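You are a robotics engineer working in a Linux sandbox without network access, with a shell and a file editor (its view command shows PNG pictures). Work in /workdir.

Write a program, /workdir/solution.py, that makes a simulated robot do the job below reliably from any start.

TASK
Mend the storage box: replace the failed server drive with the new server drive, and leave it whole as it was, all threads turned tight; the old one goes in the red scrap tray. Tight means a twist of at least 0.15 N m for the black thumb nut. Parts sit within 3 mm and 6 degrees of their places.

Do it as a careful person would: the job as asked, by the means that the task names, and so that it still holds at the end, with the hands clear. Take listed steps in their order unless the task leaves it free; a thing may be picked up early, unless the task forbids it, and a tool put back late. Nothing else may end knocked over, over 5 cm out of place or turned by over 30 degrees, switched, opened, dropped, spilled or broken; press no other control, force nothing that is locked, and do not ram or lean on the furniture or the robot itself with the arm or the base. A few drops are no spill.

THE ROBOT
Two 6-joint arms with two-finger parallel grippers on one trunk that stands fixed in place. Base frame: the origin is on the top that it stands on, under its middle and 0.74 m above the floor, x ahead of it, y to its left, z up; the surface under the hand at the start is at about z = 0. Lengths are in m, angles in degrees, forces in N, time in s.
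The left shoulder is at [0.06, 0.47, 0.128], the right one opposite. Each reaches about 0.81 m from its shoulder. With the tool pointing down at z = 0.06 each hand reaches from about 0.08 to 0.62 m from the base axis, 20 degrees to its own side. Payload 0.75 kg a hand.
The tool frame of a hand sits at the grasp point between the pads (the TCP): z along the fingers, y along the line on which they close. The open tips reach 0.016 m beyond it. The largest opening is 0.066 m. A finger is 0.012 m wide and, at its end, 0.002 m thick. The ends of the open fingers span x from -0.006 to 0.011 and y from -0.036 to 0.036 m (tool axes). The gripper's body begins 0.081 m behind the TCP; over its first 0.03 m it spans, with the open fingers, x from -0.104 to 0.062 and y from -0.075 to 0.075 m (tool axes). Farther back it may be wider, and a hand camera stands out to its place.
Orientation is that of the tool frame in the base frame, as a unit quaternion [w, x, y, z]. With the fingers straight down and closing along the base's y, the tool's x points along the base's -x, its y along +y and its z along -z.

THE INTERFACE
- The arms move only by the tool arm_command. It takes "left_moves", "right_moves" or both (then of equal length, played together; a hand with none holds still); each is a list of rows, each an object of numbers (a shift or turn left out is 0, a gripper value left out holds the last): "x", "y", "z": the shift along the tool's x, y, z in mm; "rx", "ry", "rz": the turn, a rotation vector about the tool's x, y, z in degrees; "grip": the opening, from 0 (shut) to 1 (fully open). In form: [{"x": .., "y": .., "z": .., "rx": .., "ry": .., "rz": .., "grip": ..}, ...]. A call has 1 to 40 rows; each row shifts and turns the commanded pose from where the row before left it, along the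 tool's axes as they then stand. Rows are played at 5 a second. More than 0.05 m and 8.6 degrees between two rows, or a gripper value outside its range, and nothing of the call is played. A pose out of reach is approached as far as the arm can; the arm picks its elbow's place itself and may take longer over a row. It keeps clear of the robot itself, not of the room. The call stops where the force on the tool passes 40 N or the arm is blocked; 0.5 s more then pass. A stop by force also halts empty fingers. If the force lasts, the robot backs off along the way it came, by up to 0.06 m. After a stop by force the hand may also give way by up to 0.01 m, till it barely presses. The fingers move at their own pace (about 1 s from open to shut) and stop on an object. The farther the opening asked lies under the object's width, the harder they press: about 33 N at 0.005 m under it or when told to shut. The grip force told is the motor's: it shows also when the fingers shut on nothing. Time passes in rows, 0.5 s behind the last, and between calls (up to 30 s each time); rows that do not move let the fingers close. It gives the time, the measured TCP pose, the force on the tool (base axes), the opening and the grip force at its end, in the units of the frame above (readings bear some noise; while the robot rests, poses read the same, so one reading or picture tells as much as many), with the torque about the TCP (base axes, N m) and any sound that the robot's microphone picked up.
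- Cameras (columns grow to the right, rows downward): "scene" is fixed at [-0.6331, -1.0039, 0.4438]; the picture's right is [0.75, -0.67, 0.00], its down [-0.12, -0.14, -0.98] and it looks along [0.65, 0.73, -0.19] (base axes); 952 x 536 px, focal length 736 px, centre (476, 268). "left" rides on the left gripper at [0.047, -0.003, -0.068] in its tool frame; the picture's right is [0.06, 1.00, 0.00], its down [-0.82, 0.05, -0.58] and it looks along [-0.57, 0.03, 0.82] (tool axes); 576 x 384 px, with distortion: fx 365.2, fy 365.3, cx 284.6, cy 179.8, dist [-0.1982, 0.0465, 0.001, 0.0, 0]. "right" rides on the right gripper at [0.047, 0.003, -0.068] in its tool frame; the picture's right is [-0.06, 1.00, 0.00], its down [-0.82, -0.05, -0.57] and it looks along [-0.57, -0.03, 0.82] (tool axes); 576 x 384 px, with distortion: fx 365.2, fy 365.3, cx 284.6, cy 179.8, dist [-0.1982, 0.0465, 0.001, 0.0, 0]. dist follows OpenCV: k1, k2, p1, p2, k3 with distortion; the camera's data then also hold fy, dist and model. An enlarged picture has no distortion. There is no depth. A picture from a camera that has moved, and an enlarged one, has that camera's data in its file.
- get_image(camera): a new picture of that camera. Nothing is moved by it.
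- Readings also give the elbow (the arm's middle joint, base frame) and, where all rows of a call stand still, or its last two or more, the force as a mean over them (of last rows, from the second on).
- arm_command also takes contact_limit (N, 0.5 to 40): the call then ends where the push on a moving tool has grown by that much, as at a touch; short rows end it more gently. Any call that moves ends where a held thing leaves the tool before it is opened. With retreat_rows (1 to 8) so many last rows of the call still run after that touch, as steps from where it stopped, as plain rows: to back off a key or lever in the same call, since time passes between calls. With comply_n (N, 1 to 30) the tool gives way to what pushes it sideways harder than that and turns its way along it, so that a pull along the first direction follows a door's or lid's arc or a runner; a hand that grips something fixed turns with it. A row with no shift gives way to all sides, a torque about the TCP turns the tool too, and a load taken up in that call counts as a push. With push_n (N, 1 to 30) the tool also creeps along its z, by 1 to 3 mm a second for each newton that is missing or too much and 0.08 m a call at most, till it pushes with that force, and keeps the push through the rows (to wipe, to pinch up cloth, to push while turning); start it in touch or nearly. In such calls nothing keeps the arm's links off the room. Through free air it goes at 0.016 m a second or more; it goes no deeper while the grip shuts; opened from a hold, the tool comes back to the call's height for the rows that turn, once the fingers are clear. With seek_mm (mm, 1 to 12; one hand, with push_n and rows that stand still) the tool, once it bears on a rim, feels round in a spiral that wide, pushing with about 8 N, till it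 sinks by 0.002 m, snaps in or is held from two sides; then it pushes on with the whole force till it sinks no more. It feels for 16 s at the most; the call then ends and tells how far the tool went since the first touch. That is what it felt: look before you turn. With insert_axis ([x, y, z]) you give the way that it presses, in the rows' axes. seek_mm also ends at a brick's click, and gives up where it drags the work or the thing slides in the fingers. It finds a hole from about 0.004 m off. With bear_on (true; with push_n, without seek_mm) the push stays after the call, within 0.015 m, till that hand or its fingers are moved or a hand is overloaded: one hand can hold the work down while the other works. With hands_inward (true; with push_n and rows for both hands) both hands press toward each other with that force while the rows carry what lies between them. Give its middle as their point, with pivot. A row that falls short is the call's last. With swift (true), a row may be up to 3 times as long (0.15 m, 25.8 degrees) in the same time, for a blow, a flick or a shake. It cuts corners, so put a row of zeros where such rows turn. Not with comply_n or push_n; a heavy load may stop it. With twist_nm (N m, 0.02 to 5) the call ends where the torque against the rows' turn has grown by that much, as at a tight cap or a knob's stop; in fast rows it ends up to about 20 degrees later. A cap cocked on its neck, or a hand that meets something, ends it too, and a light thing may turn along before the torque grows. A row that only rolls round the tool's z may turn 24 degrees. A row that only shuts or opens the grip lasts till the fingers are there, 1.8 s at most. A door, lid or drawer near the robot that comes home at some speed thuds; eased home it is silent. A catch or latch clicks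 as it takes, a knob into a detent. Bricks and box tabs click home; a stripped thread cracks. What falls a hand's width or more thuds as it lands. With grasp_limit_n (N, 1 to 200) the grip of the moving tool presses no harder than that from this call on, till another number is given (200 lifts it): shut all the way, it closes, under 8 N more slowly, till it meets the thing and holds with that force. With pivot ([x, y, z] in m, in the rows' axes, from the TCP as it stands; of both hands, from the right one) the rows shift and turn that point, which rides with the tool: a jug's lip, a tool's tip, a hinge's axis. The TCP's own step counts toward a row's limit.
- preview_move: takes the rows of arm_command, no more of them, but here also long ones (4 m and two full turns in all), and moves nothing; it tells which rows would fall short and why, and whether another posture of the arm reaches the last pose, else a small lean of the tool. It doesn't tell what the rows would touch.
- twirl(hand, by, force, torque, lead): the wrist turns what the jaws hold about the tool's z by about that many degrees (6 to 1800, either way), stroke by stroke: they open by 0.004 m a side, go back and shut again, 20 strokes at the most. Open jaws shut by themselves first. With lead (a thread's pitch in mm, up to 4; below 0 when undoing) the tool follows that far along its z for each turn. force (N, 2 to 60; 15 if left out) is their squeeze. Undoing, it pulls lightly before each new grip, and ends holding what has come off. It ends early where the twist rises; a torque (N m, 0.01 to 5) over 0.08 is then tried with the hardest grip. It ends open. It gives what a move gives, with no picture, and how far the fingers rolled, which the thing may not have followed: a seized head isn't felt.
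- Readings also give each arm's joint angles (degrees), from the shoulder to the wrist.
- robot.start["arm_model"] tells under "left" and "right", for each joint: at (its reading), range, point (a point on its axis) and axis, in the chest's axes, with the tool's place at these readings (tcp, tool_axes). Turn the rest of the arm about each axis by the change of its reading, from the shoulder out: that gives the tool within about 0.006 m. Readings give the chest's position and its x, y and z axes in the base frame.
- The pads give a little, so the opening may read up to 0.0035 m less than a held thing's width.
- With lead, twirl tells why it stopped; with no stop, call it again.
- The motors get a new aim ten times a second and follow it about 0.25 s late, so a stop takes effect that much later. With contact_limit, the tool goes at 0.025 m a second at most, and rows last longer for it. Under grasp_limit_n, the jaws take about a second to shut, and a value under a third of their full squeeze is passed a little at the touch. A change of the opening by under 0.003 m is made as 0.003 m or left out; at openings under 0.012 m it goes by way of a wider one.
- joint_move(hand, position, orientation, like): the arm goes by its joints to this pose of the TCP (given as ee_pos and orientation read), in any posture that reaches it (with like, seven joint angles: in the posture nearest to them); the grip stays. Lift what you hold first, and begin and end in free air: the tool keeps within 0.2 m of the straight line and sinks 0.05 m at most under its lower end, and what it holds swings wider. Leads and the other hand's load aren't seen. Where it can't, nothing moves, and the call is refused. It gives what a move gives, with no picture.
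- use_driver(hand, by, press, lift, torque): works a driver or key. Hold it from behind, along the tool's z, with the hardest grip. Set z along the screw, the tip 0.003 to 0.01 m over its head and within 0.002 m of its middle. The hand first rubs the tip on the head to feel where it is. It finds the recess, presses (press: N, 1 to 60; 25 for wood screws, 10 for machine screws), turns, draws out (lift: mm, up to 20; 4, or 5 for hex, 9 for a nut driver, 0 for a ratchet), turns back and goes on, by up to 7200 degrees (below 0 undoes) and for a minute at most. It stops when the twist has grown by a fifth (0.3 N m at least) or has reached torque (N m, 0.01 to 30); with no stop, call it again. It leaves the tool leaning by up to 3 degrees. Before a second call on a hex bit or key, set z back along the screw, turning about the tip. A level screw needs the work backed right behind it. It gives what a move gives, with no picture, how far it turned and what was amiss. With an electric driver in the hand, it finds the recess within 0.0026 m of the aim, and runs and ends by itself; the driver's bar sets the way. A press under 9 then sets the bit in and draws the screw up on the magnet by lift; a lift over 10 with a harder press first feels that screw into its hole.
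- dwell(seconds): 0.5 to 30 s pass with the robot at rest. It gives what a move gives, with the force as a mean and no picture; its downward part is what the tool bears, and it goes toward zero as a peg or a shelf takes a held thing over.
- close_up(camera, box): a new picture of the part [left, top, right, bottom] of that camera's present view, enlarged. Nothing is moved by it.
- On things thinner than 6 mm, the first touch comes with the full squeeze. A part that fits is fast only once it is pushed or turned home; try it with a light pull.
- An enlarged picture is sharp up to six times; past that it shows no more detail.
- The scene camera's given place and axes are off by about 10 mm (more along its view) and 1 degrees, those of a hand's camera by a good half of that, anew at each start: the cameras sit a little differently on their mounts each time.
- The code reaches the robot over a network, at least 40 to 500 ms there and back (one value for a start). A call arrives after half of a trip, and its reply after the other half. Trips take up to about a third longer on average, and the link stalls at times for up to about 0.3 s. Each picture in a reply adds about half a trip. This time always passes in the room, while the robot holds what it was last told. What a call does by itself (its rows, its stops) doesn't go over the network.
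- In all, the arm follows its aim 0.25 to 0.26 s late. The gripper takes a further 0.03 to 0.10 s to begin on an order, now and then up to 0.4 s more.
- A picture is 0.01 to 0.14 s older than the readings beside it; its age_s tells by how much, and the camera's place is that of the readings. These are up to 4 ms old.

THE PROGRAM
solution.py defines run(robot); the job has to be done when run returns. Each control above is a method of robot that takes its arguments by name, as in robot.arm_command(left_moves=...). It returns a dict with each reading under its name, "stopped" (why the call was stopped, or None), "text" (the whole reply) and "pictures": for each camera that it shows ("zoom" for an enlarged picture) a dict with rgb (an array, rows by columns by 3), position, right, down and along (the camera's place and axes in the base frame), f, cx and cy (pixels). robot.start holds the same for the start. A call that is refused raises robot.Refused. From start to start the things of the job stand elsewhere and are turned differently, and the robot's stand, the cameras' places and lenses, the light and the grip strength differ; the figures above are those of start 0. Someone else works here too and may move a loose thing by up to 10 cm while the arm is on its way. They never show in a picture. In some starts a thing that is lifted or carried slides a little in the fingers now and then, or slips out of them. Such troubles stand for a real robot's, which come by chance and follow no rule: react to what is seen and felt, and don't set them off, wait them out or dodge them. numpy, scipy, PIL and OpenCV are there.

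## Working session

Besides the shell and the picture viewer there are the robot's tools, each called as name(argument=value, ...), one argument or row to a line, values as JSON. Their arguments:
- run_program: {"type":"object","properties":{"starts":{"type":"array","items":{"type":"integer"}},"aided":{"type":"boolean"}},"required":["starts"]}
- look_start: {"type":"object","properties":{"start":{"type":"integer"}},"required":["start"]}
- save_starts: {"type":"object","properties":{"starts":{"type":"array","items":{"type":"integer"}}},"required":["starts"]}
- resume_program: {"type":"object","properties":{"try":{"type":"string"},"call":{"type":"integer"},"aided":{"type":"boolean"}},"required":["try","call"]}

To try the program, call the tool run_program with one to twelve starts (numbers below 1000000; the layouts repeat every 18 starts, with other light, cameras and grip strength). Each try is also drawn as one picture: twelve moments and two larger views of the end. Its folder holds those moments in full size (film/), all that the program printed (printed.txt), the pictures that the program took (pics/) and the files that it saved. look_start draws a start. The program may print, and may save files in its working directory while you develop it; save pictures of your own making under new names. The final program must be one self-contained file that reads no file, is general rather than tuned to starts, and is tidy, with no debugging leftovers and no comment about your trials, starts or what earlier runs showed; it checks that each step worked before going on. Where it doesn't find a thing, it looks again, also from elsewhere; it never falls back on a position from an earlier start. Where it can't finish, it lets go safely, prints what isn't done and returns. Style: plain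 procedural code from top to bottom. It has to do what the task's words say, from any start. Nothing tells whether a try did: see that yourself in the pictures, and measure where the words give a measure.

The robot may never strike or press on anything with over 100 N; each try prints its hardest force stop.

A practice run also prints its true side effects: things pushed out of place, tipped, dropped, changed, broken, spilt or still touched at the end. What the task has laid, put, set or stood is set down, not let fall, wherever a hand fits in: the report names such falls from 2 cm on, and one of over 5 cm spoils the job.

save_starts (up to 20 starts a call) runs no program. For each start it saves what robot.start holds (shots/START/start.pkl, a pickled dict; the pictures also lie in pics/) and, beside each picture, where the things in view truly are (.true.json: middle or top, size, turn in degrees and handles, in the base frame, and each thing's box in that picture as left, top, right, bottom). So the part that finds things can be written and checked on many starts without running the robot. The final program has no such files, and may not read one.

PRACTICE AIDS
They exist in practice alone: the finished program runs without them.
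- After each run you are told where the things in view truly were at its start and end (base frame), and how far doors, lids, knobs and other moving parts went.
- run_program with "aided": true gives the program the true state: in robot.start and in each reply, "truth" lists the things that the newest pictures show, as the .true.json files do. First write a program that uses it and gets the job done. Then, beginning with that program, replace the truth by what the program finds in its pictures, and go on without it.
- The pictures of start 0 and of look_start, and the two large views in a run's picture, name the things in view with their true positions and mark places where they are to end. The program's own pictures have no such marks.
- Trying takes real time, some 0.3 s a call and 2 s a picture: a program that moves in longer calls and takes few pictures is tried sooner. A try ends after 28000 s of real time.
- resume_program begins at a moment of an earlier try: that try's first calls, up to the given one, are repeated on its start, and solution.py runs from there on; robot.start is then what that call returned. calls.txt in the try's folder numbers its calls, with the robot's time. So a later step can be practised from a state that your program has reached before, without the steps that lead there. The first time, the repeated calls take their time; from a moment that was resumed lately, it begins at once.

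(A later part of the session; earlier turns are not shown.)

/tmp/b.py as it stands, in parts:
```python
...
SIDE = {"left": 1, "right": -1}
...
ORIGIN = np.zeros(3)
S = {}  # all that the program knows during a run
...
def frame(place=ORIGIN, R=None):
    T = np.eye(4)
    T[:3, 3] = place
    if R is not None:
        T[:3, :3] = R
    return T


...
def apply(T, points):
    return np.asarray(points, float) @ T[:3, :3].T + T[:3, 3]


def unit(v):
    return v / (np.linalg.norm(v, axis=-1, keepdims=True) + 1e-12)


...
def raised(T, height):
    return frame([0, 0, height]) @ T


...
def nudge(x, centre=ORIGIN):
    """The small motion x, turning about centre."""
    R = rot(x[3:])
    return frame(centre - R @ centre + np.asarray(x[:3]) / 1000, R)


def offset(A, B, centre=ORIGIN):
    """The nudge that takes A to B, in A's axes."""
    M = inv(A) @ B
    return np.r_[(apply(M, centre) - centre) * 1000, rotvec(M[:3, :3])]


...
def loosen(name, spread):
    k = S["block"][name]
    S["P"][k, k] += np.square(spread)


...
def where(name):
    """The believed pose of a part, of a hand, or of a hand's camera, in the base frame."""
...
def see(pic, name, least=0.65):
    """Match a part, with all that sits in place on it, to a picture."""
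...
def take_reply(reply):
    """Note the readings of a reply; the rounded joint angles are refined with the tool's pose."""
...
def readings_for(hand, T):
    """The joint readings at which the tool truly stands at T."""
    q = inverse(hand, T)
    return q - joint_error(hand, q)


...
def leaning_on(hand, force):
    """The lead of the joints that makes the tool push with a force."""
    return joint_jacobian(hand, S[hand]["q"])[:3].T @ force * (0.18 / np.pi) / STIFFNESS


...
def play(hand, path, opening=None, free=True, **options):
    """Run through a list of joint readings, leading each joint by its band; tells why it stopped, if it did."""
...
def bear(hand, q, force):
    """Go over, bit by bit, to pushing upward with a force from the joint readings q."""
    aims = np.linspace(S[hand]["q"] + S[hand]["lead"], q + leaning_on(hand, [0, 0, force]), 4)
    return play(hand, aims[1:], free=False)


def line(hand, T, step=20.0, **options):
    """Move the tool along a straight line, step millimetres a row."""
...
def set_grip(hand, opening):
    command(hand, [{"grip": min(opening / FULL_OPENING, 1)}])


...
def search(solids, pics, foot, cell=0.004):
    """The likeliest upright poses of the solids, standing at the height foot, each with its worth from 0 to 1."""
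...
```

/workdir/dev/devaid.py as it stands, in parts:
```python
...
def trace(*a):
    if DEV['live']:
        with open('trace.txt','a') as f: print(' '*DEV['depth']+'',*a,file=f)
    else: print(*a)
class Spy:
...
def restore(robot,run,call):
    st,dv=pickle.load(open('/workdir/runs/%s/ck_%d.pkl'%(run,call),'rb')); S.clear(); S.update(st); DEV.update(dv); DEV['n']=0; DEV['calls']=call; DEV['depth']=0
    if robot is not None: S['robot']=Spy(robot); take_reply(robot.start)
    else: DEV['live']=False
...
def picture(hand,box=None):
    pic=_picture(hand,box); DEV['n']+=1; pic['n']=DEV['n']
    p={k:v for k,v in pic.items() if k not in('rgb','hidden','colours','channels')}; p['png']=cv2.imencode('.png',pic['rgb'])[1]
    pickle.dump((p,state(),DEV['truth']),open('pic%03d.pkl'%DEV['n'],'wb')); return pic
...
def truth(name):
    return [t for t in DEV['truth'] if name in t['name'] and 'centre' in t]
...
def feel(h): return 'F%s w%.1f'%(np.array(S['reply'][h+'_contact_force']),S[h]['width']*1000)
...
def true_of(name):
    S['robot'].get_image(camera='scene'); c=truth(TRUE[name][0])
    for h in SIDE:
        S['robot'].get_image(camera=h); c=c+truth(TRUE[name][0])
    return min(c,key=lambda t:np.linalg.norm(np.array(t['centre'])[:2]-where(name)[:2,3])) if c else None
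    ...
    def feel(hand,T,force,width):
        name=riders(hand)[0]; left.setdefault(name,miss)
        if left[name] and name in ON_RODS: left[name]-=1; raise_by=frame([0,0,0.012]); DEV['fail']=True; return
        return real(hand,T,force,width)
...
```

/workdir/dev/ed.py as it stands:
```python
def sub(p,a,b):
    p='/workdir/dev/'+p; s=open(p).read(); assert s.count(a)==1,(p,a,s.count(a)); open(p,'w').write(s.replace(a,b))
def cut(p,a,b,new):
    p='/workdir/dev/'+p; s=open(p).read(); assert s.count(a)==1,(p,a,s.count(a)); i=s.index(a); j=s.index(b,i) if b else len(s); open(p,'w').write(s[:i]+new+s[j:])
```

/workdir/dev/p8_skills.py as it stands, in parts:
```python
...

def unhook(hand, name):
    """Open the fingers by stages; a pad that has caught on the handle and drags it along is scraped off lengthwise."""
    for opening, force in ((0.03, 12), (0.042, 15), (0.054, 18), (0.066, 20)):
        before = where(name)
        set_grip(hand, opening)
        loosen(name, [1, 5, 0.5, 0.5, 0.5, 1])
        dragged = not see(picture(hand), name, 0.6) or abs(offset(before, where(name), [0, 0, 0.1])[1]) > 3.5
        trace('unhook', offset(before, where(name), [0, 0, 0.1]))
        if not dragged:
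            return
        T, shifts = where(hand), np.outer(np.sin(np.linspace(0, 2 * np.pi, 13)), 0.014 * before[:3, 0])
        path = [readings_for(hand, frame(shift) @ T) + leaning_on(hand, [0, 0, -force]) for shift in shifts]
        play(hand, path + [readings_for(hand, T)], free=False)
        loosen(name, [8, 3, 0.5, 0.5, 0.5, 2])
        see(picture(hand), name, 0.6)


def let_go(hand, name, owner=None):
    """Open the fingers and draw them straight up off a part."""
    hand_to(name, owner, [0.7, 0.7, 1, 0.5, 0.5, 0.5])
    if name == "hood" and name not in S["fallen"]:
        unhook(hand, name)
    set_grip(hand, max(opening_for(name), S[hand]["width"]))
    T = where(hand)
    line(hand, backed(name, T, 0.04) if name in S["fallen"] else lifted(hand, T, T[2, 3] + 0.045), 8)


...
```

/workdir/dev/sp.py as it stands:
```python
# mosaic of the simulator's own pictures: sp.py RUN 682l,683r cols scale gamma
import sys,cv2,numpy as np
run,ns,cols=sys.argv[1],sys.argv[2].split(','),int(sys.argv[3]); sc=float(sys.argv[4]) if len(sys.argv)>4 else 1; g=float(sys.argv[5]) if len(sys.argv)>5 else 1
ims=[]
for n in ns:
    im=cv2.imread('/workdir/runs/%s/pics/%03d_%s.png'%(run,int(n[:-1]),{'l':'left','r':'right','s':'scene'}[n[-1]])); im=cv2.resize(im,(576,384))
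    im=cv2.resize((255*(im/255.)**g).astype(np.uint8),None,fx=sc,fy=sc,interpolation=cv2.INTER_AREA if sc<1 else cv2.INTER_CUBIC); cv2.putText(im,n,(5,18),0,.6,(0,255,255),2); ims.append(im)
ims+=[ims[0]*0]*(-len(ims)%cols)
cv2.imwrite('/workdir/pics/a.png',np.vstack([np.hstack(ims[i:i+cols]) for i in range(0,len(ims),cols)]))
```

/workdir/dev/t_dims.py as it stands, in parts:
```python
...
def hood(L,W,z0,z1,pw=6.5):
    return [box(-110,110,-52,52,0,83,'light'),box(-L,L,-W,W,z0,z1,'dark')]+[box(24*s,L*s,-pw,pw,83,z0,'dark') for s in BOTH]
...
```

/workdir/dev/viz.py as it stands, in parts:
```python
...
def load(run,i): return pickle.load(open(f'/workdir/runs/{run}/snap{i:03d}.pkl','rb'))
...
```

View /workdir/pics/a.png

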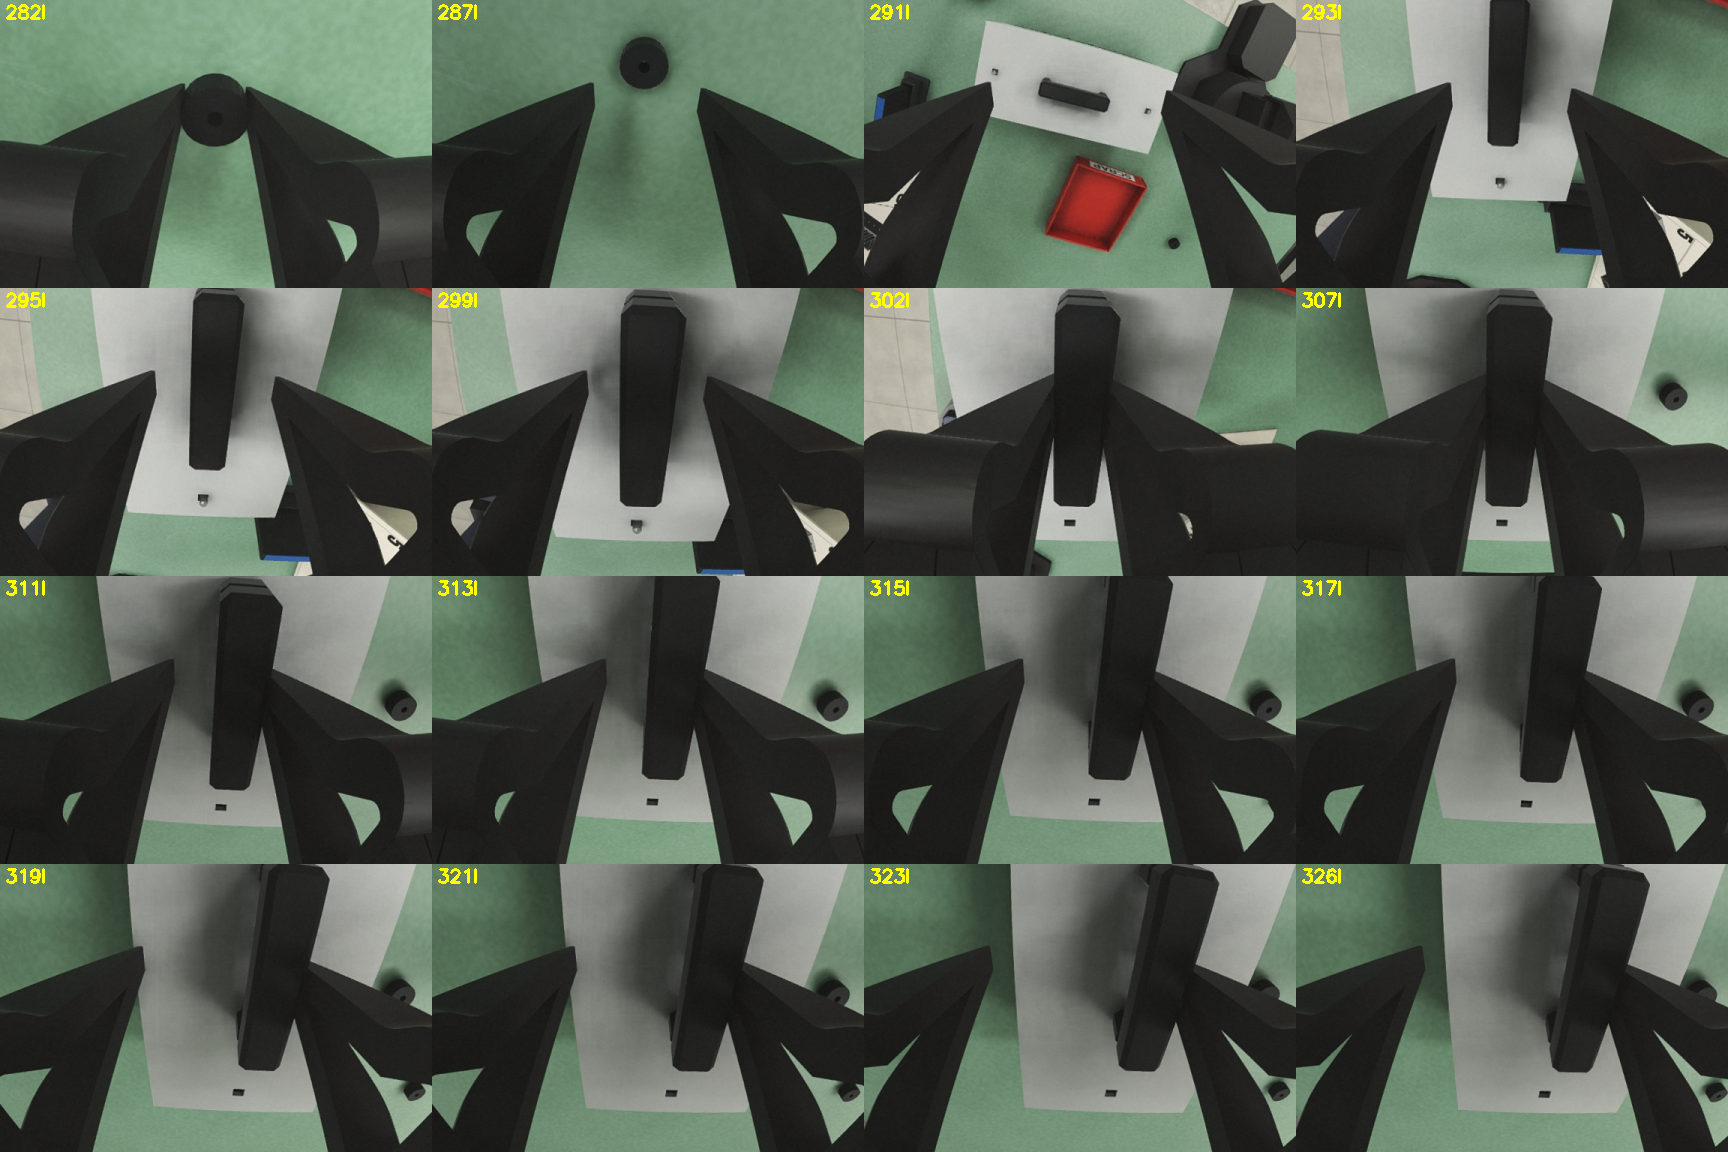

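```bash
cd /workdir/dev; python3 sp.py 075_start201 329l,332l,334l,338l,340l,342l,344l,346l,348l,350l,352l,355l 4 0.75; sed -n '/^FINGER/,/^def gripper/p' p2_model.py; grep -n 'DEEP' p2_model.py
```

```text
FINGER = np.array([[15.1, 26.3, -28], [8.6, -0.23, 15], [-2.7, 0.33, 16.4], [-16.7, 3.43, -33]]) / 1000
KNUCKLE = np.array([[-24, 5, -58], [-10, 60, -60], [22, 60, -50], [22, 45, -28]]) / 1000
FIT_FLOOR = np.array([0.15, 0.15, 0.15, 0.08, 0.08, 0.08])  # no match is trusted further than this
DEPTH_FLOOR = 0.005  # nor, along the line of sight, further than this share of the distance
ROD, ROD_TIP = 0.09, 0.155  # how far the rods stand from the middle, and the height at which a hole takes them


def box(x0, x1, y0, y1, z0, z1, colour):
    return "box", np.array([min(x0, x1), min(y0, y1), z0, max(x0, x1), max(y0, y1), z1]) / 1000, colour


def lump(*sizes):
    """A box with rounded edges: it hides things, but its outline is too vague to measure by."""
    return ("lump",) + box(*sizes)[1:]


def cylinder(x, y, radius, z0, z1, colour):
    return "cylinder", np.array([x, y, radius, z0, z1]) / 1000, colour


def disc(x, y, radius, z, colour):
    return "disc", np.array([x, y, radius, z - 0.02, z + 0.02]) / 1000, colour


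def shell(x, y, wall, height, floor, colour):
    return ([box(-x, x, (y - wall) * s, y * s, 0, height, colour) for s in BOTH]
            + [box((x - wall) * s, x * s, -y, y, 0, height, colour) for s in BOTH]
            + [box(1 - x, x - 1, 1 - y, y - 1, *floor, colour)])


def drive(stripe):
    return [box(-7.5, 7.5, -35, 35, 0, 100, "dark"), box(7.4, 7.55, -35, 35, 0, 99.9, "grey"),
            box(-6.1, 6.1, -31, 31, 99.9, 100.05, stripe)]


def gripper(opening):
116:SLIGHT, DEEP = (0, 10, -10), (0, 10, 20, 30, -10)  # the leans that the tool may take
120:    "hood": dict(height=0.103, turns=(0, 180), leans=DEEP, aside=0, opening=0.045, width=0.0147, lift=0.10),
123:    **{name: dict(height=0.096, turns=(90, -90), leans=DEEP, aside=0, opening=0.024, width=0.0145, lift=0.11)
```

View /workdir/pics/a.png

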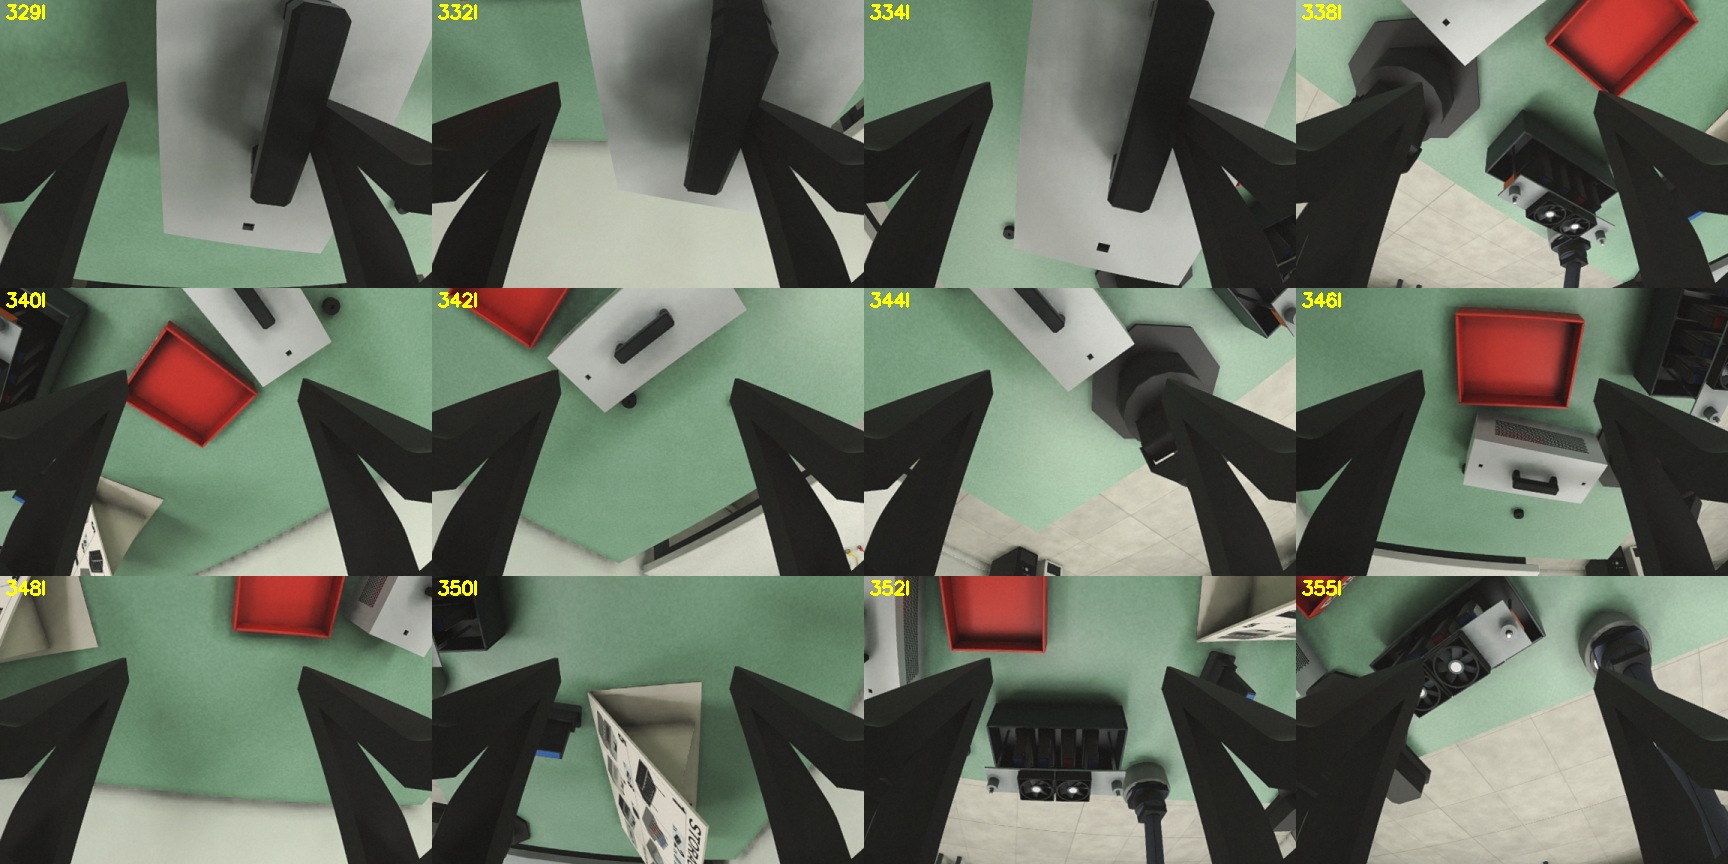

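```bash
cd /workdir; python3 - <<'E'
import glob,re
n=0
for d in sorted(glob.glob('/workdir/runs/0[5-7]*')):
    try: txt=open(d+'/trace.txt').read()
    except: continue
    for m in re.finditer(r'> let_go (\w+) hood[^\n]*#(\d+)\n(.*?)= line',txt,re.S):
        u=re.findall(r'unhook \[([^\]]*)\]',m.group(3)); n+=1
        if len(u)>1:
            p=re.findall(r'> pick \w+ hood \(([^)]*)\)',txt[:m.start()])[-1:]
            print(d[-12:],m.group(1),'call',m.group(2),'chassis' in m.group(0).split('\n')[0],p,[x.split()[1] for x in u])
print(n)
E
for r in 046 047 048 049 050 051; do for d in runs/${r}_*; do echo "== $d"; head -c 900 $d/printed.txt; done; done 2>/dev/null | cut -c1-200 | head -70
```

```text
/051_start57 left call 278 False [] ['7.', '6.3', '-0.1']
/052_start81 right call 297 False ['0 0 103 y-0 t0'] ['-6.4', '-0.1']
/052_start83 right call 273 False ['0 0 103 y180 t0'] ['6.8', '5.7', '5.7', '6.']
/052_start85 right call 283 False ['2 -0 103 y-0 t10'] ['-8.5', '-5.9', '0.3']
/053_start54 left call 279 False ['0 0 103 y180 t0'] ['7.', '0.1']
/053_start64 left call 272 False ['-2 0 103 y180 t10'] ['-0.', '7.3', '-0.']
/053_start67 right call 275 False ['2 -0 103 y-0 t10'] ['8.', '-0.2']
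/054_start57 left call 276 False ['0 0 103 y180 t0'] ['7.8', '5.4', '0.2']
/054_start97 left call 289 False ['-2 0 103 y180 t10'] ['-8.', '-0.2']
061_start127 left call 277 False ['-3 0 102 y180 t20'] ['-8.2', '0.1']
061_start129 left call 264 False ['0 0 103 y180 t0'] ['-8.', '0.2']
061_start133 left call 272 False ['-2 0 103 y180 t10'] ['-7.8', '0.5']
061_start133 left call 512 True ['-2 0 103 y180 t10'] ['0.', '0.', '0.', '-0.']
062_start126 left call 275 False ['0 0 103 y180 t0'] ['-6.2', '-5.8', '-0.2']
069_start139 right call 290 False ['2 -0 103 y-0 t10'] ['-8.7', '-4.7', '-5.5', '-5.6']
069_start147 left call 275 False ['0 0 103 y180 t0'] ['-7.6', '0.']
070_start150 left call 296 False ['-2 0 103 y180 t10'] ['-0.', '-0.2']
070_start157 right call 280 False ['2 -0 103 y-0 t10'] ['-8.1', '-0.4']
072_start156 left call 1116 False ['-3 0 102 y180 t20'] ['0.', '-0.']
072_start165 left call 267 False ['0 0 103 y180 t0'] ['7.7', '0.2']
185
== runs/046_start57
Traceback (most recent call last):
  File "solution.py", line 5, in run
    exp_stick(robot)
    ~~~~~~~~~^^^^^^^
  File "devaid.py", line 172, in exp_stick
  File "/workdir/snaps/29092610/p5_move.py", line 176, in roll
    command(hand, [{"rz": turn / n}] * n + [{"rz": 0}] * pause)
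    ~~~~~~~^^^^^^^^^^^^^^^^^^^^^^^^^^^^^^^^^^^^^^^^^^^^^^^^^^^^
  File "devaid.py", line 143, in command
  File "/workdir/snaps/29092610/p5_move.py", line 84, in command
    raise Trouble("the %s has slipped out of the fingers" % name)
core.Trouble: the hood has slipped out of the fingers
== runs/046_start68
Traceback (most recent call last):
  File "solution.py", line 5, in run
    exp_stick(robot)
    ~~~~~~~~~^^^^^^^
  File "devaid.py", line 191, in exp_stick
  File "devaid.py", line 81, in g
  File "/workdir/snaps/29092610/p5_move.py", line 133, in line
    return play(hand, [readings_for(hand, between(A, T, s)) for s in shares], **options)
  File "/workdir/snaps/29092610/p5_move.py", line 103, in play
    if command(hand, rows, free, **options):
       ~~~~~~~^^^^^^^^^^^^^^^^^^^^^^^^^^^^^
  File "devaid.py", line 143, in command
  File "/workdir/snaps/29092610/p5_move.py", line 84, in command
    raise Trouble("the %s has slipped out of the fingers" % name)
core.Trouble: th== runs/047_start57
{'name': 'storage box hood', 'centre': [0.502, 0.493, 0.104], 'size': [0.22, 0.104, 0.112], 'yaw': 91.0, 'tilt': 8, 'foot_top_z': [0.041, 0.168]}
none [0.504, 0.493, 0.079] 9
F[-1.1 -1.2  0.5] w14.9
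regrip [0.503, 0.491, 0.081] 8
[-4.3  0.3 -5.1  0.2  1.   0.1] F[-4.1 -0.7 -3.7] w44.9
p6 [0.501, 0.492, 0.083] 9
[ -6.8   0.5 -11.4   0.2   2.2  -0. ] F[-2.5  0.5 -2.5] w44.9
p12 [0.504, 0.492, 0.086] 9
tilt [0.501, 0.491, 0.091] 10
[ -7.1   0.1 -20.6   0.1   3.   -0.2] F[0.8 0.4 1.1] w44.6
p20 [0.503, 0.491, 0.09] 9
== runs/048_start57
{'name': 'storage box hood', 'centre': [0.502, 0.493, 0.104], 'size': [0.22, 0.104, 0.112], 'yaw': 91.0, 'tilt': 9, 'foot_top_z': [0.04, 0.168]}
down [ 1.9 -0.5  1.4 -0.  -0.3  0.1] F[ 4.2  0.7 -0.8] w44.6 [0.507, 0.493, 0.06] 4
none [0.501, 0.493, 0.088] 9
down [-0.5 -0.4  1.7  0.  -0.2  0. ] F[ 1.3  1.  -2. ] w44.6 [0.504, 0.493, 0.06] 5
F[ 2.9  0.8 -0.6] w14.9
regrip [0.501, 0.494, 0.088] 8
down [-0.  -0.6  2.3  0.1 -0.2  0. ] F[ 2.1  0.3 -2.4] w44.9 [0.505, 0.493, 0.061] 5
[-0.1 -1.  -0.7  0.1 -0.3 -0.1] F[ 0.5 -0.1 -2.4] w44.9
d3 [0.5, 0.492, 0.089] 10
down [ 1.  -0.9  2.1  0.  -0.5 -0.2] F[ 3.9  0.7 -1.8] w44.9 [0.506, 0.492, 0.06] 5
[-0.2 -0.9 -2.9  0.  -0.5 -0.1] F[ 0.8 -0.4 -0.9] w44.9
d6 [0.501, 0.493, 0.086] 10
down [-0.5  0.9  2.7  0.2 -0.2 -0.2] F[-3.8 -0.2 -4. ] w44.9 [0.503, 0.494, 0.061] 6
[-3.5  0.1 -8.4  0.2  1.2 -0.1] F[0.7 0.7 0.7] w44.6
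p12 [0.499, 0.493, 0.088] 10
d== runs/049_start57
{'name': 'storage box hood', 'centre': [0.502, 0.493, 0.104], 'size': [0.22, 0.104, 0.112], 'yaw': 91.0, 'tilt': 9, 'foot_top_z': [0.04, 0.168]}
down [ 1.7 -0.9  1.3 -0.  -0.4  0. ] F[ 1.9  0.3 -1.7] w44.6 [0.507, 0.492, 0.06] 4
F[-3.4  0.2 -1.6] w44.6 F[ 0.8 -0.9 -0.5] w44.6
x10 [0.511, 0.493, 0.056] 0
down [-0.5 -0.7  4.   0.  -0.3 -0. ] F[-2.6 -0.1 -0.4] w44.6 [0.511, 0.493, 0.056] 0
```

```bash
cd /workdir/dev; cat >> devaid.py <<'E'

def exp_unstick(robot,hand,names):
    """from a moment at which the hood clings to a finger (opening 0.03): try ways to free it, in turn"""
    restore(robot,'069_start139',sorted(int(f.split('_')[-1][:-4]) for f in __import__('glob').glob('/workdir/runs/069_start139/ck_*'))[1])
    S['parts']={}; S[hand]['lead']=np.zeros(6); S['x'][:]=0
    def hood():
        S['robot'].get_image(camera=hand); t=truth('hood')[0]; return np.array(t['centre'])*1000,t['tilt'],t['yaw']
    def press(T,f): return readings_for(hand,T)+leaning_on(hand,[0,0,-f])
    T=where(hand); across=T[:3,1]; along=unit(np.cross(across,[0,0,1])); tip=apply(T,[0,0,0.016]); wave=np.sin(np.linspace(0,2*np.pi,13))
    def rock(axis,deg,f,about=tip):
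        play(hand,[press(nudge(np.r_[ORIGIN,w*deg*axis],about)@T,f) for w in np.r_[0,wave]]+[readings_for(hand,T)],free=False)
    def opened(f):
        play(hand,[press(T,f/2),press(T,f)],free=False); set_grip(hand,0.05); set_grip(hand,0.03); play(hand,[press(T,f/2),press(T,0)],free=False)
    ways={'peel':lambda:rock(along,12,12),'pitch':lambda:rock(across,15,12,T[:3,3]),'pitchtip':lambda:rock(across,15,12),'yaw':lambda:rock(np.array([0,0,1.]),20,12),'open':lambda:opened(15),'open25':lambda:opened(25),'none':lambda:0}
    for n in names:
        a=hood(); ways[n](); b=hood(); set_grip(hand,0.044); c=hood(); set_grip(hand,0.03); moved=(c[0]-b[0])@across
        print(n,'moved',b[0]-a[0],'tilt',a[1],b[1],'yaw',b[2]-a[2],'| on opening %.1f'%moved,feel(hand),'FREE' if abs(moved)<2.5 else 'stuck')
        if abs(moved)<2.5: break
    set_grip(hand,0.045); a=hood(); line(hand,raised(T,0.02),8,free=False); print('lift',hood()[0]-a[0])
E
./snap.sh "exp_unstick(robot,{True:'right',False:'left'}[robot.start['right_gripper_width']<0.05],['none','open','peel','pitch','yaw'])"; sed -n 290,293p ../runs/069_start139/calls.txt;  sed -n 273,276p ../runs/052_start83/calls.txt
```

```text
/workdir/snaps/30012422
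290 589.6 s arm_command
291 590.7 s arm_command
292 590.9 s get_image
293 595.0 s arm_command
273 587.8 s arm_command
274 588.9 s arm_command
275 589.1 s get_image
276 593.3 s arm_command
```

resume_program(
  try="075_start201",
  call=272,
  aided=true,
)

```text
start 201: the program ran to its end; ended at 591 s after 18 calls; force stops 0; side effects: none; picture: runs/076_start201/film.png
truly, at the start (base frame, m): storage box chassis middle [0.113, 0.199, 0.079], turned -82.0 degrees; storage box hood middle [0.113, 0.199, 0.125], turned -82.0 degrees; new server drive middle [0.258, -0.045, 0.054], turned -90.0 degrees; black thumb nut middle [0.1, 0.288, 0.158], turned -82.0 degrees; black thumb nut middle [0.125, 0.11, 0.158], turned -82.0 degrees; scrap tray top [0.33, 0.337, 0.004], turned -89.0 degrees; red scrap tray middle [0.33, 0.337, 0.018], turned -89.0 degrees; leaflet middle [0.461, -0.166, 0.133], turned -75.0 degrees
truly, at the end (base frame, m): storage box chassis middle [0.113, 0.199, 0.079], turned -82.0 degrees; orange clamp bar middle [0.113, 0.199, 0.123], turned -82.0 degrees; fan bridge middle [0.113, 0.199, 0.139], turned -82.0 degrees; storage box hood middle [0.521, 0.496, 0.056], turned 90.0 degrees; server drive middle [0.105, 0.253, 0.066], turned -82.0 degrees; server drive middle [0.11, 0.217, 0.066], turned -82.0 degrees; new server drive middle [0.258, -0.045, 0.054], turned -90.0 degrees; server drive middle [0.12, 0.146, 0.066], turned -82.0 degrees; black thumb nut middle [0.365, 0.553, 0.008], turned 78.0 degrees; black thumb nut middle [0.266, 0.694, 0.008], turned 81.0 degrees; failed server drive middle [0.115, 0.181, 0.066], turned -82.0 degrees; scrap tray top [0.33, 0.337, 0.004], turned -89.0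 degrees; red scrap tray middle [0.33, 0.337, 0.018], turned -89.0 degrees; leaflet middle [0.461, -0.166, 0.133], turned -75.0 degrees
none moved [0. 0. 0.] tilt 2 2 yaw 0.0 | on opening 7.0 F[ 0.2 -1.3 -1.8] w30.4 stuck
open moved [ 4.  1. -2.] tilt 2 0 yaw -1.0 | on opening 0.0 F[-1.7  0.7 -1.9] w30.1 FREE
lift [0. 0. 0.]
```

resume_program(
  try="069_start139",
  call=292,
  aided=true,
)

```text
start 139: the program ran to its end; ended at 607 s after 18 calls; force stops 0; side effects: none; picture: runs/077_start139/film.png
truly, at the start (base frame, m): storage box chassis middle [0.279, -0.038, 0.079], turned -116.0 degrees; storage box hood middle [0.279, -0.038, 0.125], turned -116.0 degrees; new server drive middle [0.208, -0.195, 0.054], turned -90.0 degrees; black thumb nut middle [0.318, 0.043, 0.158], turned -116.0 degrees; black thumb nut middle [0.24, -0.119, 0.158], turned -116.0 degrees; scrap tray top [0.265, 0.187, 0.004], turned 82.0 degrees; red scrap tray middle [0.265, 0.187, 0.018], turned 82.0 degrees; leaflet middle [0.589, -0.172, 0.133], turned -86.0 degrees
truly, at the end (base frame, m): storage box chassis middle [0.278, -0.037, 0.079], turned -115.0 degrees; fan bridge middle [0.278, -0.036, 0.139], turned -115.0 degrees; storage box hood middle [0.333, -0.35, 0.056], turned 180.0 degrees; server drive middle [0.301, 0.012, 0.066], turned -115.0 degrees; server drive middle [0.286, -0.021, 0.066], turned -115.0 degrees; new server drive middle [0.208, -0.195, 0.054], turned -90.0 degrees; server drive middle [0.255, -0.086, 0.066], turned -115.0 degrees; black thumb nut middle [0.483, 0.305, 0.008], turned 19.0 degrees; black thumb nut middle [0.373, -0.517, 0.008], turned -98.0 degrees; failed server drive middle [0.271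, -0.053, 0.066], turned -115.0 degrees; scrap tray top [0.265, 0.187, 0.004], turned 82.0 degrees; leaflet middle [0.589, -0.172, 0.133], turned -86.0 degrees; red scrap tray middle [0.265, 0.187, 0.018], turned 82.0 degrees
none moved [0. 0. 0.] tilt 0 0 yaw 0.0 | on opening 7.0 F[-0.8  1.  -2. ] w30.5 stuck
open moved [ 1. -2.  0.] tilt 0 0 yaw 360.0 | on opening 0.0 F[ 0.4  0.4 -1.2] w30.2 FREE
lift [0. 0. 0.]
```

resume_program(
  try="052_start83",
  call=275,
  aided=true,
)

```text
start 83: the program ran to its end; ended at 606 s after 18 calls; force stops 0; side effects: none; picture: runs/078_start83/film.png
truly, at the start (base frame, m): storage box chassis middle [0.153, -0.178, 0.079], turned -48.0 degrees; storage box hood middle [0.153, -0.178, 0.125], turned -48.0 degrees; new server drive middle [0.158, -0.345, 0.054], turned -90.0 degrees; black thumb nut middle [0.092, -0.112, 0.158], turned -48.0 degrees; black thumb nut middle [0.213, -0.245, 0.158], turned -48.0 degrees; scrap tray top [0.193, 0.145, 0.004], turned -90.0 degrees; leaflet middle [0.544, -0.352, 0.133], turned -104.0 degrees
truly, at the end (base frame, m): storage box chassis middle [0.152, -0.179, 0.079], turned -48.0 degrees; orange clamp bar middle [0.152, -0.179, 0.123], turned -48.0 degrees; fan bridge middle [0.152, -0.179, 0.139], turned -48.0 degrees; storage box hood middle [0.329, -0.087, 0.056], turned 126.0 degrees; server drive middle [0.116, -0.139, 0.066], turned -48.0 degrees; server drive middle [0.14, -0.166, 0.066], turned -48.0 degrees; new server drive middle [0.158, -0.345, 0.054], turned -90.0 degrees; server drive middle [0.188, -0.219, 0.066], turned -48.0 degrees; failed server drive middle [0.164, -0.192, 0.066], turned -48.0 degrees; scrap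 tray top [0.193, 0.145, 0.004], turned -90.0 degrees; red scrap tray middle [0.193, 0.145, 0.018], turned -90.0 degrees; leaflet middle [0.544, -0.352, 0.133], turned -104.0 degrees
none moved [0. 0. 0.] tilt 1 1 yaw 0.0 | on opening 7.2 F[-0.3  0.  -2.4] w29.7 stuck
open moved [ 3. -1. -1.] tilt 1 0 yaw 4.0 | on opening 0.0 F[ 1.5  3.2 -1.3] w30.4 FREE
lift [0. 0. 0.]
```

```bash
cd /workdir/dev; cat > x9.py <<'E'
from ed import *
cut('p8_skills.py','def unhook(hand, name):','def let_go','''def unhook(hand, name):
    """Open the fingers; if a pad has caught on the handle and drags it along, hold the part down and pull it off."""
    T = where(hand)
    for attempt, force in enumerate(range(15, 27, 2)):
        before = where(name)
        set_grip(hand, 0.044 if attempt else 0.03)
        loosen(name, [1, 5, 0.5, 0.5, 0.5, 1])
        dragged = not see(picture(hand), name, 0.6) or abs(offset(before, where(name), [0, 0, 0.1])[1]) > 3.5
        trace('unhook', offset(before, where(name), [0, 0, 0.1]))
        if not dragged:
            return
        set_grip(hand, 0.03)
        bear(hand, readings_for(hand, T), -force)
        set_grip(hand, 0.052)
        if attempt:  # scrape it off lengthwise as well
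            shifts = np.outer(np.sin(np.linspace(0, 2 * np.pi, 13)), 0.014 * before[:3, 0])
            lean = leaning_on(hand, [0, 0, -force])
            play(hand, [readings_for(hand, frame(shift) @ T) + lean for shift in shifts], free=False)
        set_grip(hand, 0.03)
        bear(hand, readings_for(hand, T), 0)
        loosen(name, [8, 5, 0.5, 0.5, 0.5, 2])
        see(picture(hand), name, 0.6)


''')
sub('p8_skills.py','''    if name == "hood" and name not in S["fallen"]:
''','''    if name == "hood" and not owner and name not in S["fallen"]:
''')
E
python3 x9.py; cat >> devaid.py <<'E'

def exp_unhook(robot,cases):
    """the real release, from just before the fingers opened in a recorded cling"""
    import glob,re
    run,call=[c for c in cases if abs(float(open('/workdir/runs/%s/calls.txt'%c[0]).read().split('\n')[c[1]-1].split()[1])-robot.start['time'])<0.3][0]
    txt=open('/workdir/runs/%s/trace.txt'%run).read(); m=re.search(r'> let_go (\w+) hood[^\n]*#%d\n *pic (\d+)'%call,txt); hand=m.group(1)
    restore(robot,run,max(c for c in (int(f.split('_')[-1][:-4]) for f in glob.glob('/workdir/runs/%s/ck_*'%run)) if c<call))
    lens={h:S[h]['lens'] for h in SIDE}; S.update(pickle.load(open('/workdir/runs/%s/pic%03d.pkl'%(run,int(m.group(2))),'rb'))[1])
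    for h in SIDE: S[h]['lens']=lens[h]
    take_reply(robot.start); a=true_of('hood'); unhook(hand,'hood'); set_grip(hand,0.045); line(hand,raised(where(hand),0.045),8); ok=see(picture(hand),'hood',0.6); b=true_of('hood')
    print(run,'hood',a['centre'],'->',b['centre'],'tilt',b['tilt'],'seen',bool(ok),[l.split('unhook')[1].split()[1:3] for l in open('trace.txt') if 'unhook' in l])
E
./snap.sh "exp_unhook(robot,[('069_start139',290),('052_start83',273),('062_start126',275),('072_start165',267),('070_start157',280)])"
```

```text
/workdir/snaps/30015938
```

resume_program(
  try="069_start139",
  call=290,
  aided=true,
)

```text
start 139: the program ran to its end; ended at 633 s after 37 calls; force stops 0; side effects: none; picture: runs/079_start139/film.png
truly, at the start (base frame, m): storage box chassis middle [0.279, -0.038, 0.079], turned -116.0 degrees; storage box hood middle [0.279, -0.038, 0.125], turned -116.0 degrees; new server drive middle [0.208, -0.195, 0.054], turned -90.0 degrees; black thumb nut middle [0.318, 0.043, 0.158], turned -116.0 degrees; black thumb nut middle [0.24, -0.119, 0.158], turned -116.0 degrees; scrap tray top [0.265, 0.187, 0.004], turned 82.0 degrees; red scrap tray middle [0.265, 0.187, 0.018], turned 82.0 degrees; leaflet middle [0.589, -0.172, 0.133], turned -86.0 degrees
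truly, at the end (base frame, m): storage box chassis middle [0.278, -0.037, 0.079], turned -115.0 degrees; fan bridge middle [0.278, -0.036, 0.139], turned -115.0 degrees; storage box hood middle [0.342, -0.354, 0.056], turned 178.0 degrees; server drive middle [0.301, 0.012, 0.066], turned -115.0 degrees; server drive middle [0.286, -0.021, 0.066], turned -115.0 degrees; new server drive middle [0.208, -0.195, 0.054], turned -90.0 degrees; server drive middle [0.255, -0.086, 0.066], turned -115.0 degrees; black thumb nut middle [0.483, 0.305, 0.008], turned 19.0 degrees; black thumb nut middle [0.373, -0.517, 0.008], turned -98.0 degrees; failed server drive middle [0.271, -0.053, 0.066], turned -115.0 degrees; scrap tray top [0.265, 0.187, 0.004], turned 82.0 degrees; leaflet middle [0.589, -0.172, 0.133], turned -86.0 degrees; red scrap tray middle [0.265, 0.187, 0.018], turned 82.0 degrees
069_start139 hood [0.332, -0.355, 0.059] -> [0.342, -0.354, 0.056] tilt 0 seen True [['0.1', '-8.4'], ['-6.2', '0.1'], ['0.1', '-7.2'], ['0.3', '0.2']]
```

resume_program(
  try="062_start126",
  call=275,
  aided=true,
)

```text
start 126: the program ran to its end; ended at 599 s after 28 calls; force stops 0; side effects: none; picture: runs/080_start126/film.png
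truly, at the start (base frame, m): storage box chassis middle [0.154, 0.017, 0.079], turned -76.0 degrees; storage box hood middle [0.154, 0.017, 0.125], turned -76.0 degrees; new server drive middle [0.158, -0.245, 0.054], turned -90.0 degrees; black thumb nut middle [0.132, 0.105, 0.158], turned -76.0 degrees; black thumb nut middle [0.176, -0.07, 0.158], turned -76.0 degrees; red scrap tray middle [0.193, 0.245, 0.018], turned -90.0 degrees; leaflet middle [0.457, -0.28, 0.133], turned -93.0 degrees
truly, at the end (base frame, m): storage box chassis middle [0.154, 0.017, 0.079], turned -76.0 degrees; orange clamp bar middle [0.154, 0.017, 0.123], turned -76.0 degrees; fan bridge middle [0.154, 0.017, 0.139], turned -76.0 degrees; storage box hood middle [0.443, 0.336, 0.056], turned 3.0 degrees; server drive middle [0.141, 0.07, 0.066], turned -76.0 degrees; server drive middle [0.15, 0.035, 0.066], turned -76.0 degrees; new server drive middle [0.158, -0.245, 0.054], turned -90.0 degrees; server drive middle [0.167, -0.035, 0.066], turned -76.0 degrees; black thumb nut middle [0.423, 0.177, 0.008], turned 85.0 degrees; black thumb nut middle [0.282, -0.682, 0.008], turned -75.0 degrees; failed server drive middle [0.158, 0.0, 0.066], turned -76.0 degrees; red scrap tray middle [0.193, 0.245, 0.018], turned -90.0 degrees; leaflet middle [0.457, -0.28, 0.133], turned -93.0 degrees
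062_start126 hood [0.444, 0.337, 0.059] -> [0.443, 0.336, 0.056] tilt 0 seen True [['-6.6', '-1.8'], ['-6.4', '-0.1'], ['-3.3', '-0.1']]
```

resume_program(
  try="070_start157",
  call=280,
  aided=true,
)

```text
start 157: the program ran to its end; ended at 579 s after 37 calls; force stops 0; side effects: none; picture: runs/081_start157/film.png
truly, at the start (base frame, m): storage box chassis middle [0.279, -0.038, 0.079], turned -116.0 degrees; storage box hood middle [0.279, -0.038, 0.125], turned -116.0 degrees; new server drive middle [0.208, -0.195, 0.054], turned -90.0 degrees; black thumb nut middle [0.318, 0.043, 0.158], turned -116.0 degrees; black thumb nut middle [0.24, -0.119, 0.158], turned -116.0 degrees; scrap tray top [0.265, 0.187, 0.004], turned 82.0 degrees; red scrap tray middle [0.265, 0.187, 0.018], turned 82.0 degrees; leaflet middle [0.589, -0.172, 0.133], turned -86.0 degrees
truly, at the end (base frame, m): storage box chassis middle [0.279, -0.037, 0.079], turned -116.0 degrees; fan bridge middle [0.279, -0.037, 0.139], turned -116.0 degrees; storage box hood middle [0.339, -0.355, 0.056], turned -177.0 degrees; server drive middle [0.302, 0.011, 0.066], turned -116.0 degrees; server drive middle [0.287, -0.021, 0.066], turned -116.0 degrees; new server drive middle [0.208, -0.195, 0.054], turned -90.0 degrees; server drive middle [0.256, -0.086, 0.066], turned -116.0 degrees; black thumb nut middle [0.486, 0.305, 0.008], turned 22.0 degrees; black thumb nut middle [0.375, -0.517, 0.008], turned -95.0 degrees; failed server drive middle [0.271, -0.054, 0.066], turned -116.0 degrees; scrap tray top [0.265, 0.187, 0.004], turned 82.0 degrees; leaflet middle [0.589, -0.172, 0.133], turned -86.0 degrees; red scrap tray middle [0.265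, 0.187, 0.018], turned 82.0 degrees
070_start157 hood [0.334, -0.353, 0.058] -> [0.339, -0.355, 0.056] tilt 0 seen False [['-8.1', '-0.1'], ['-11.', '2.9'], ['25.4', '-18.9'], ['0.2', '0.']]
```

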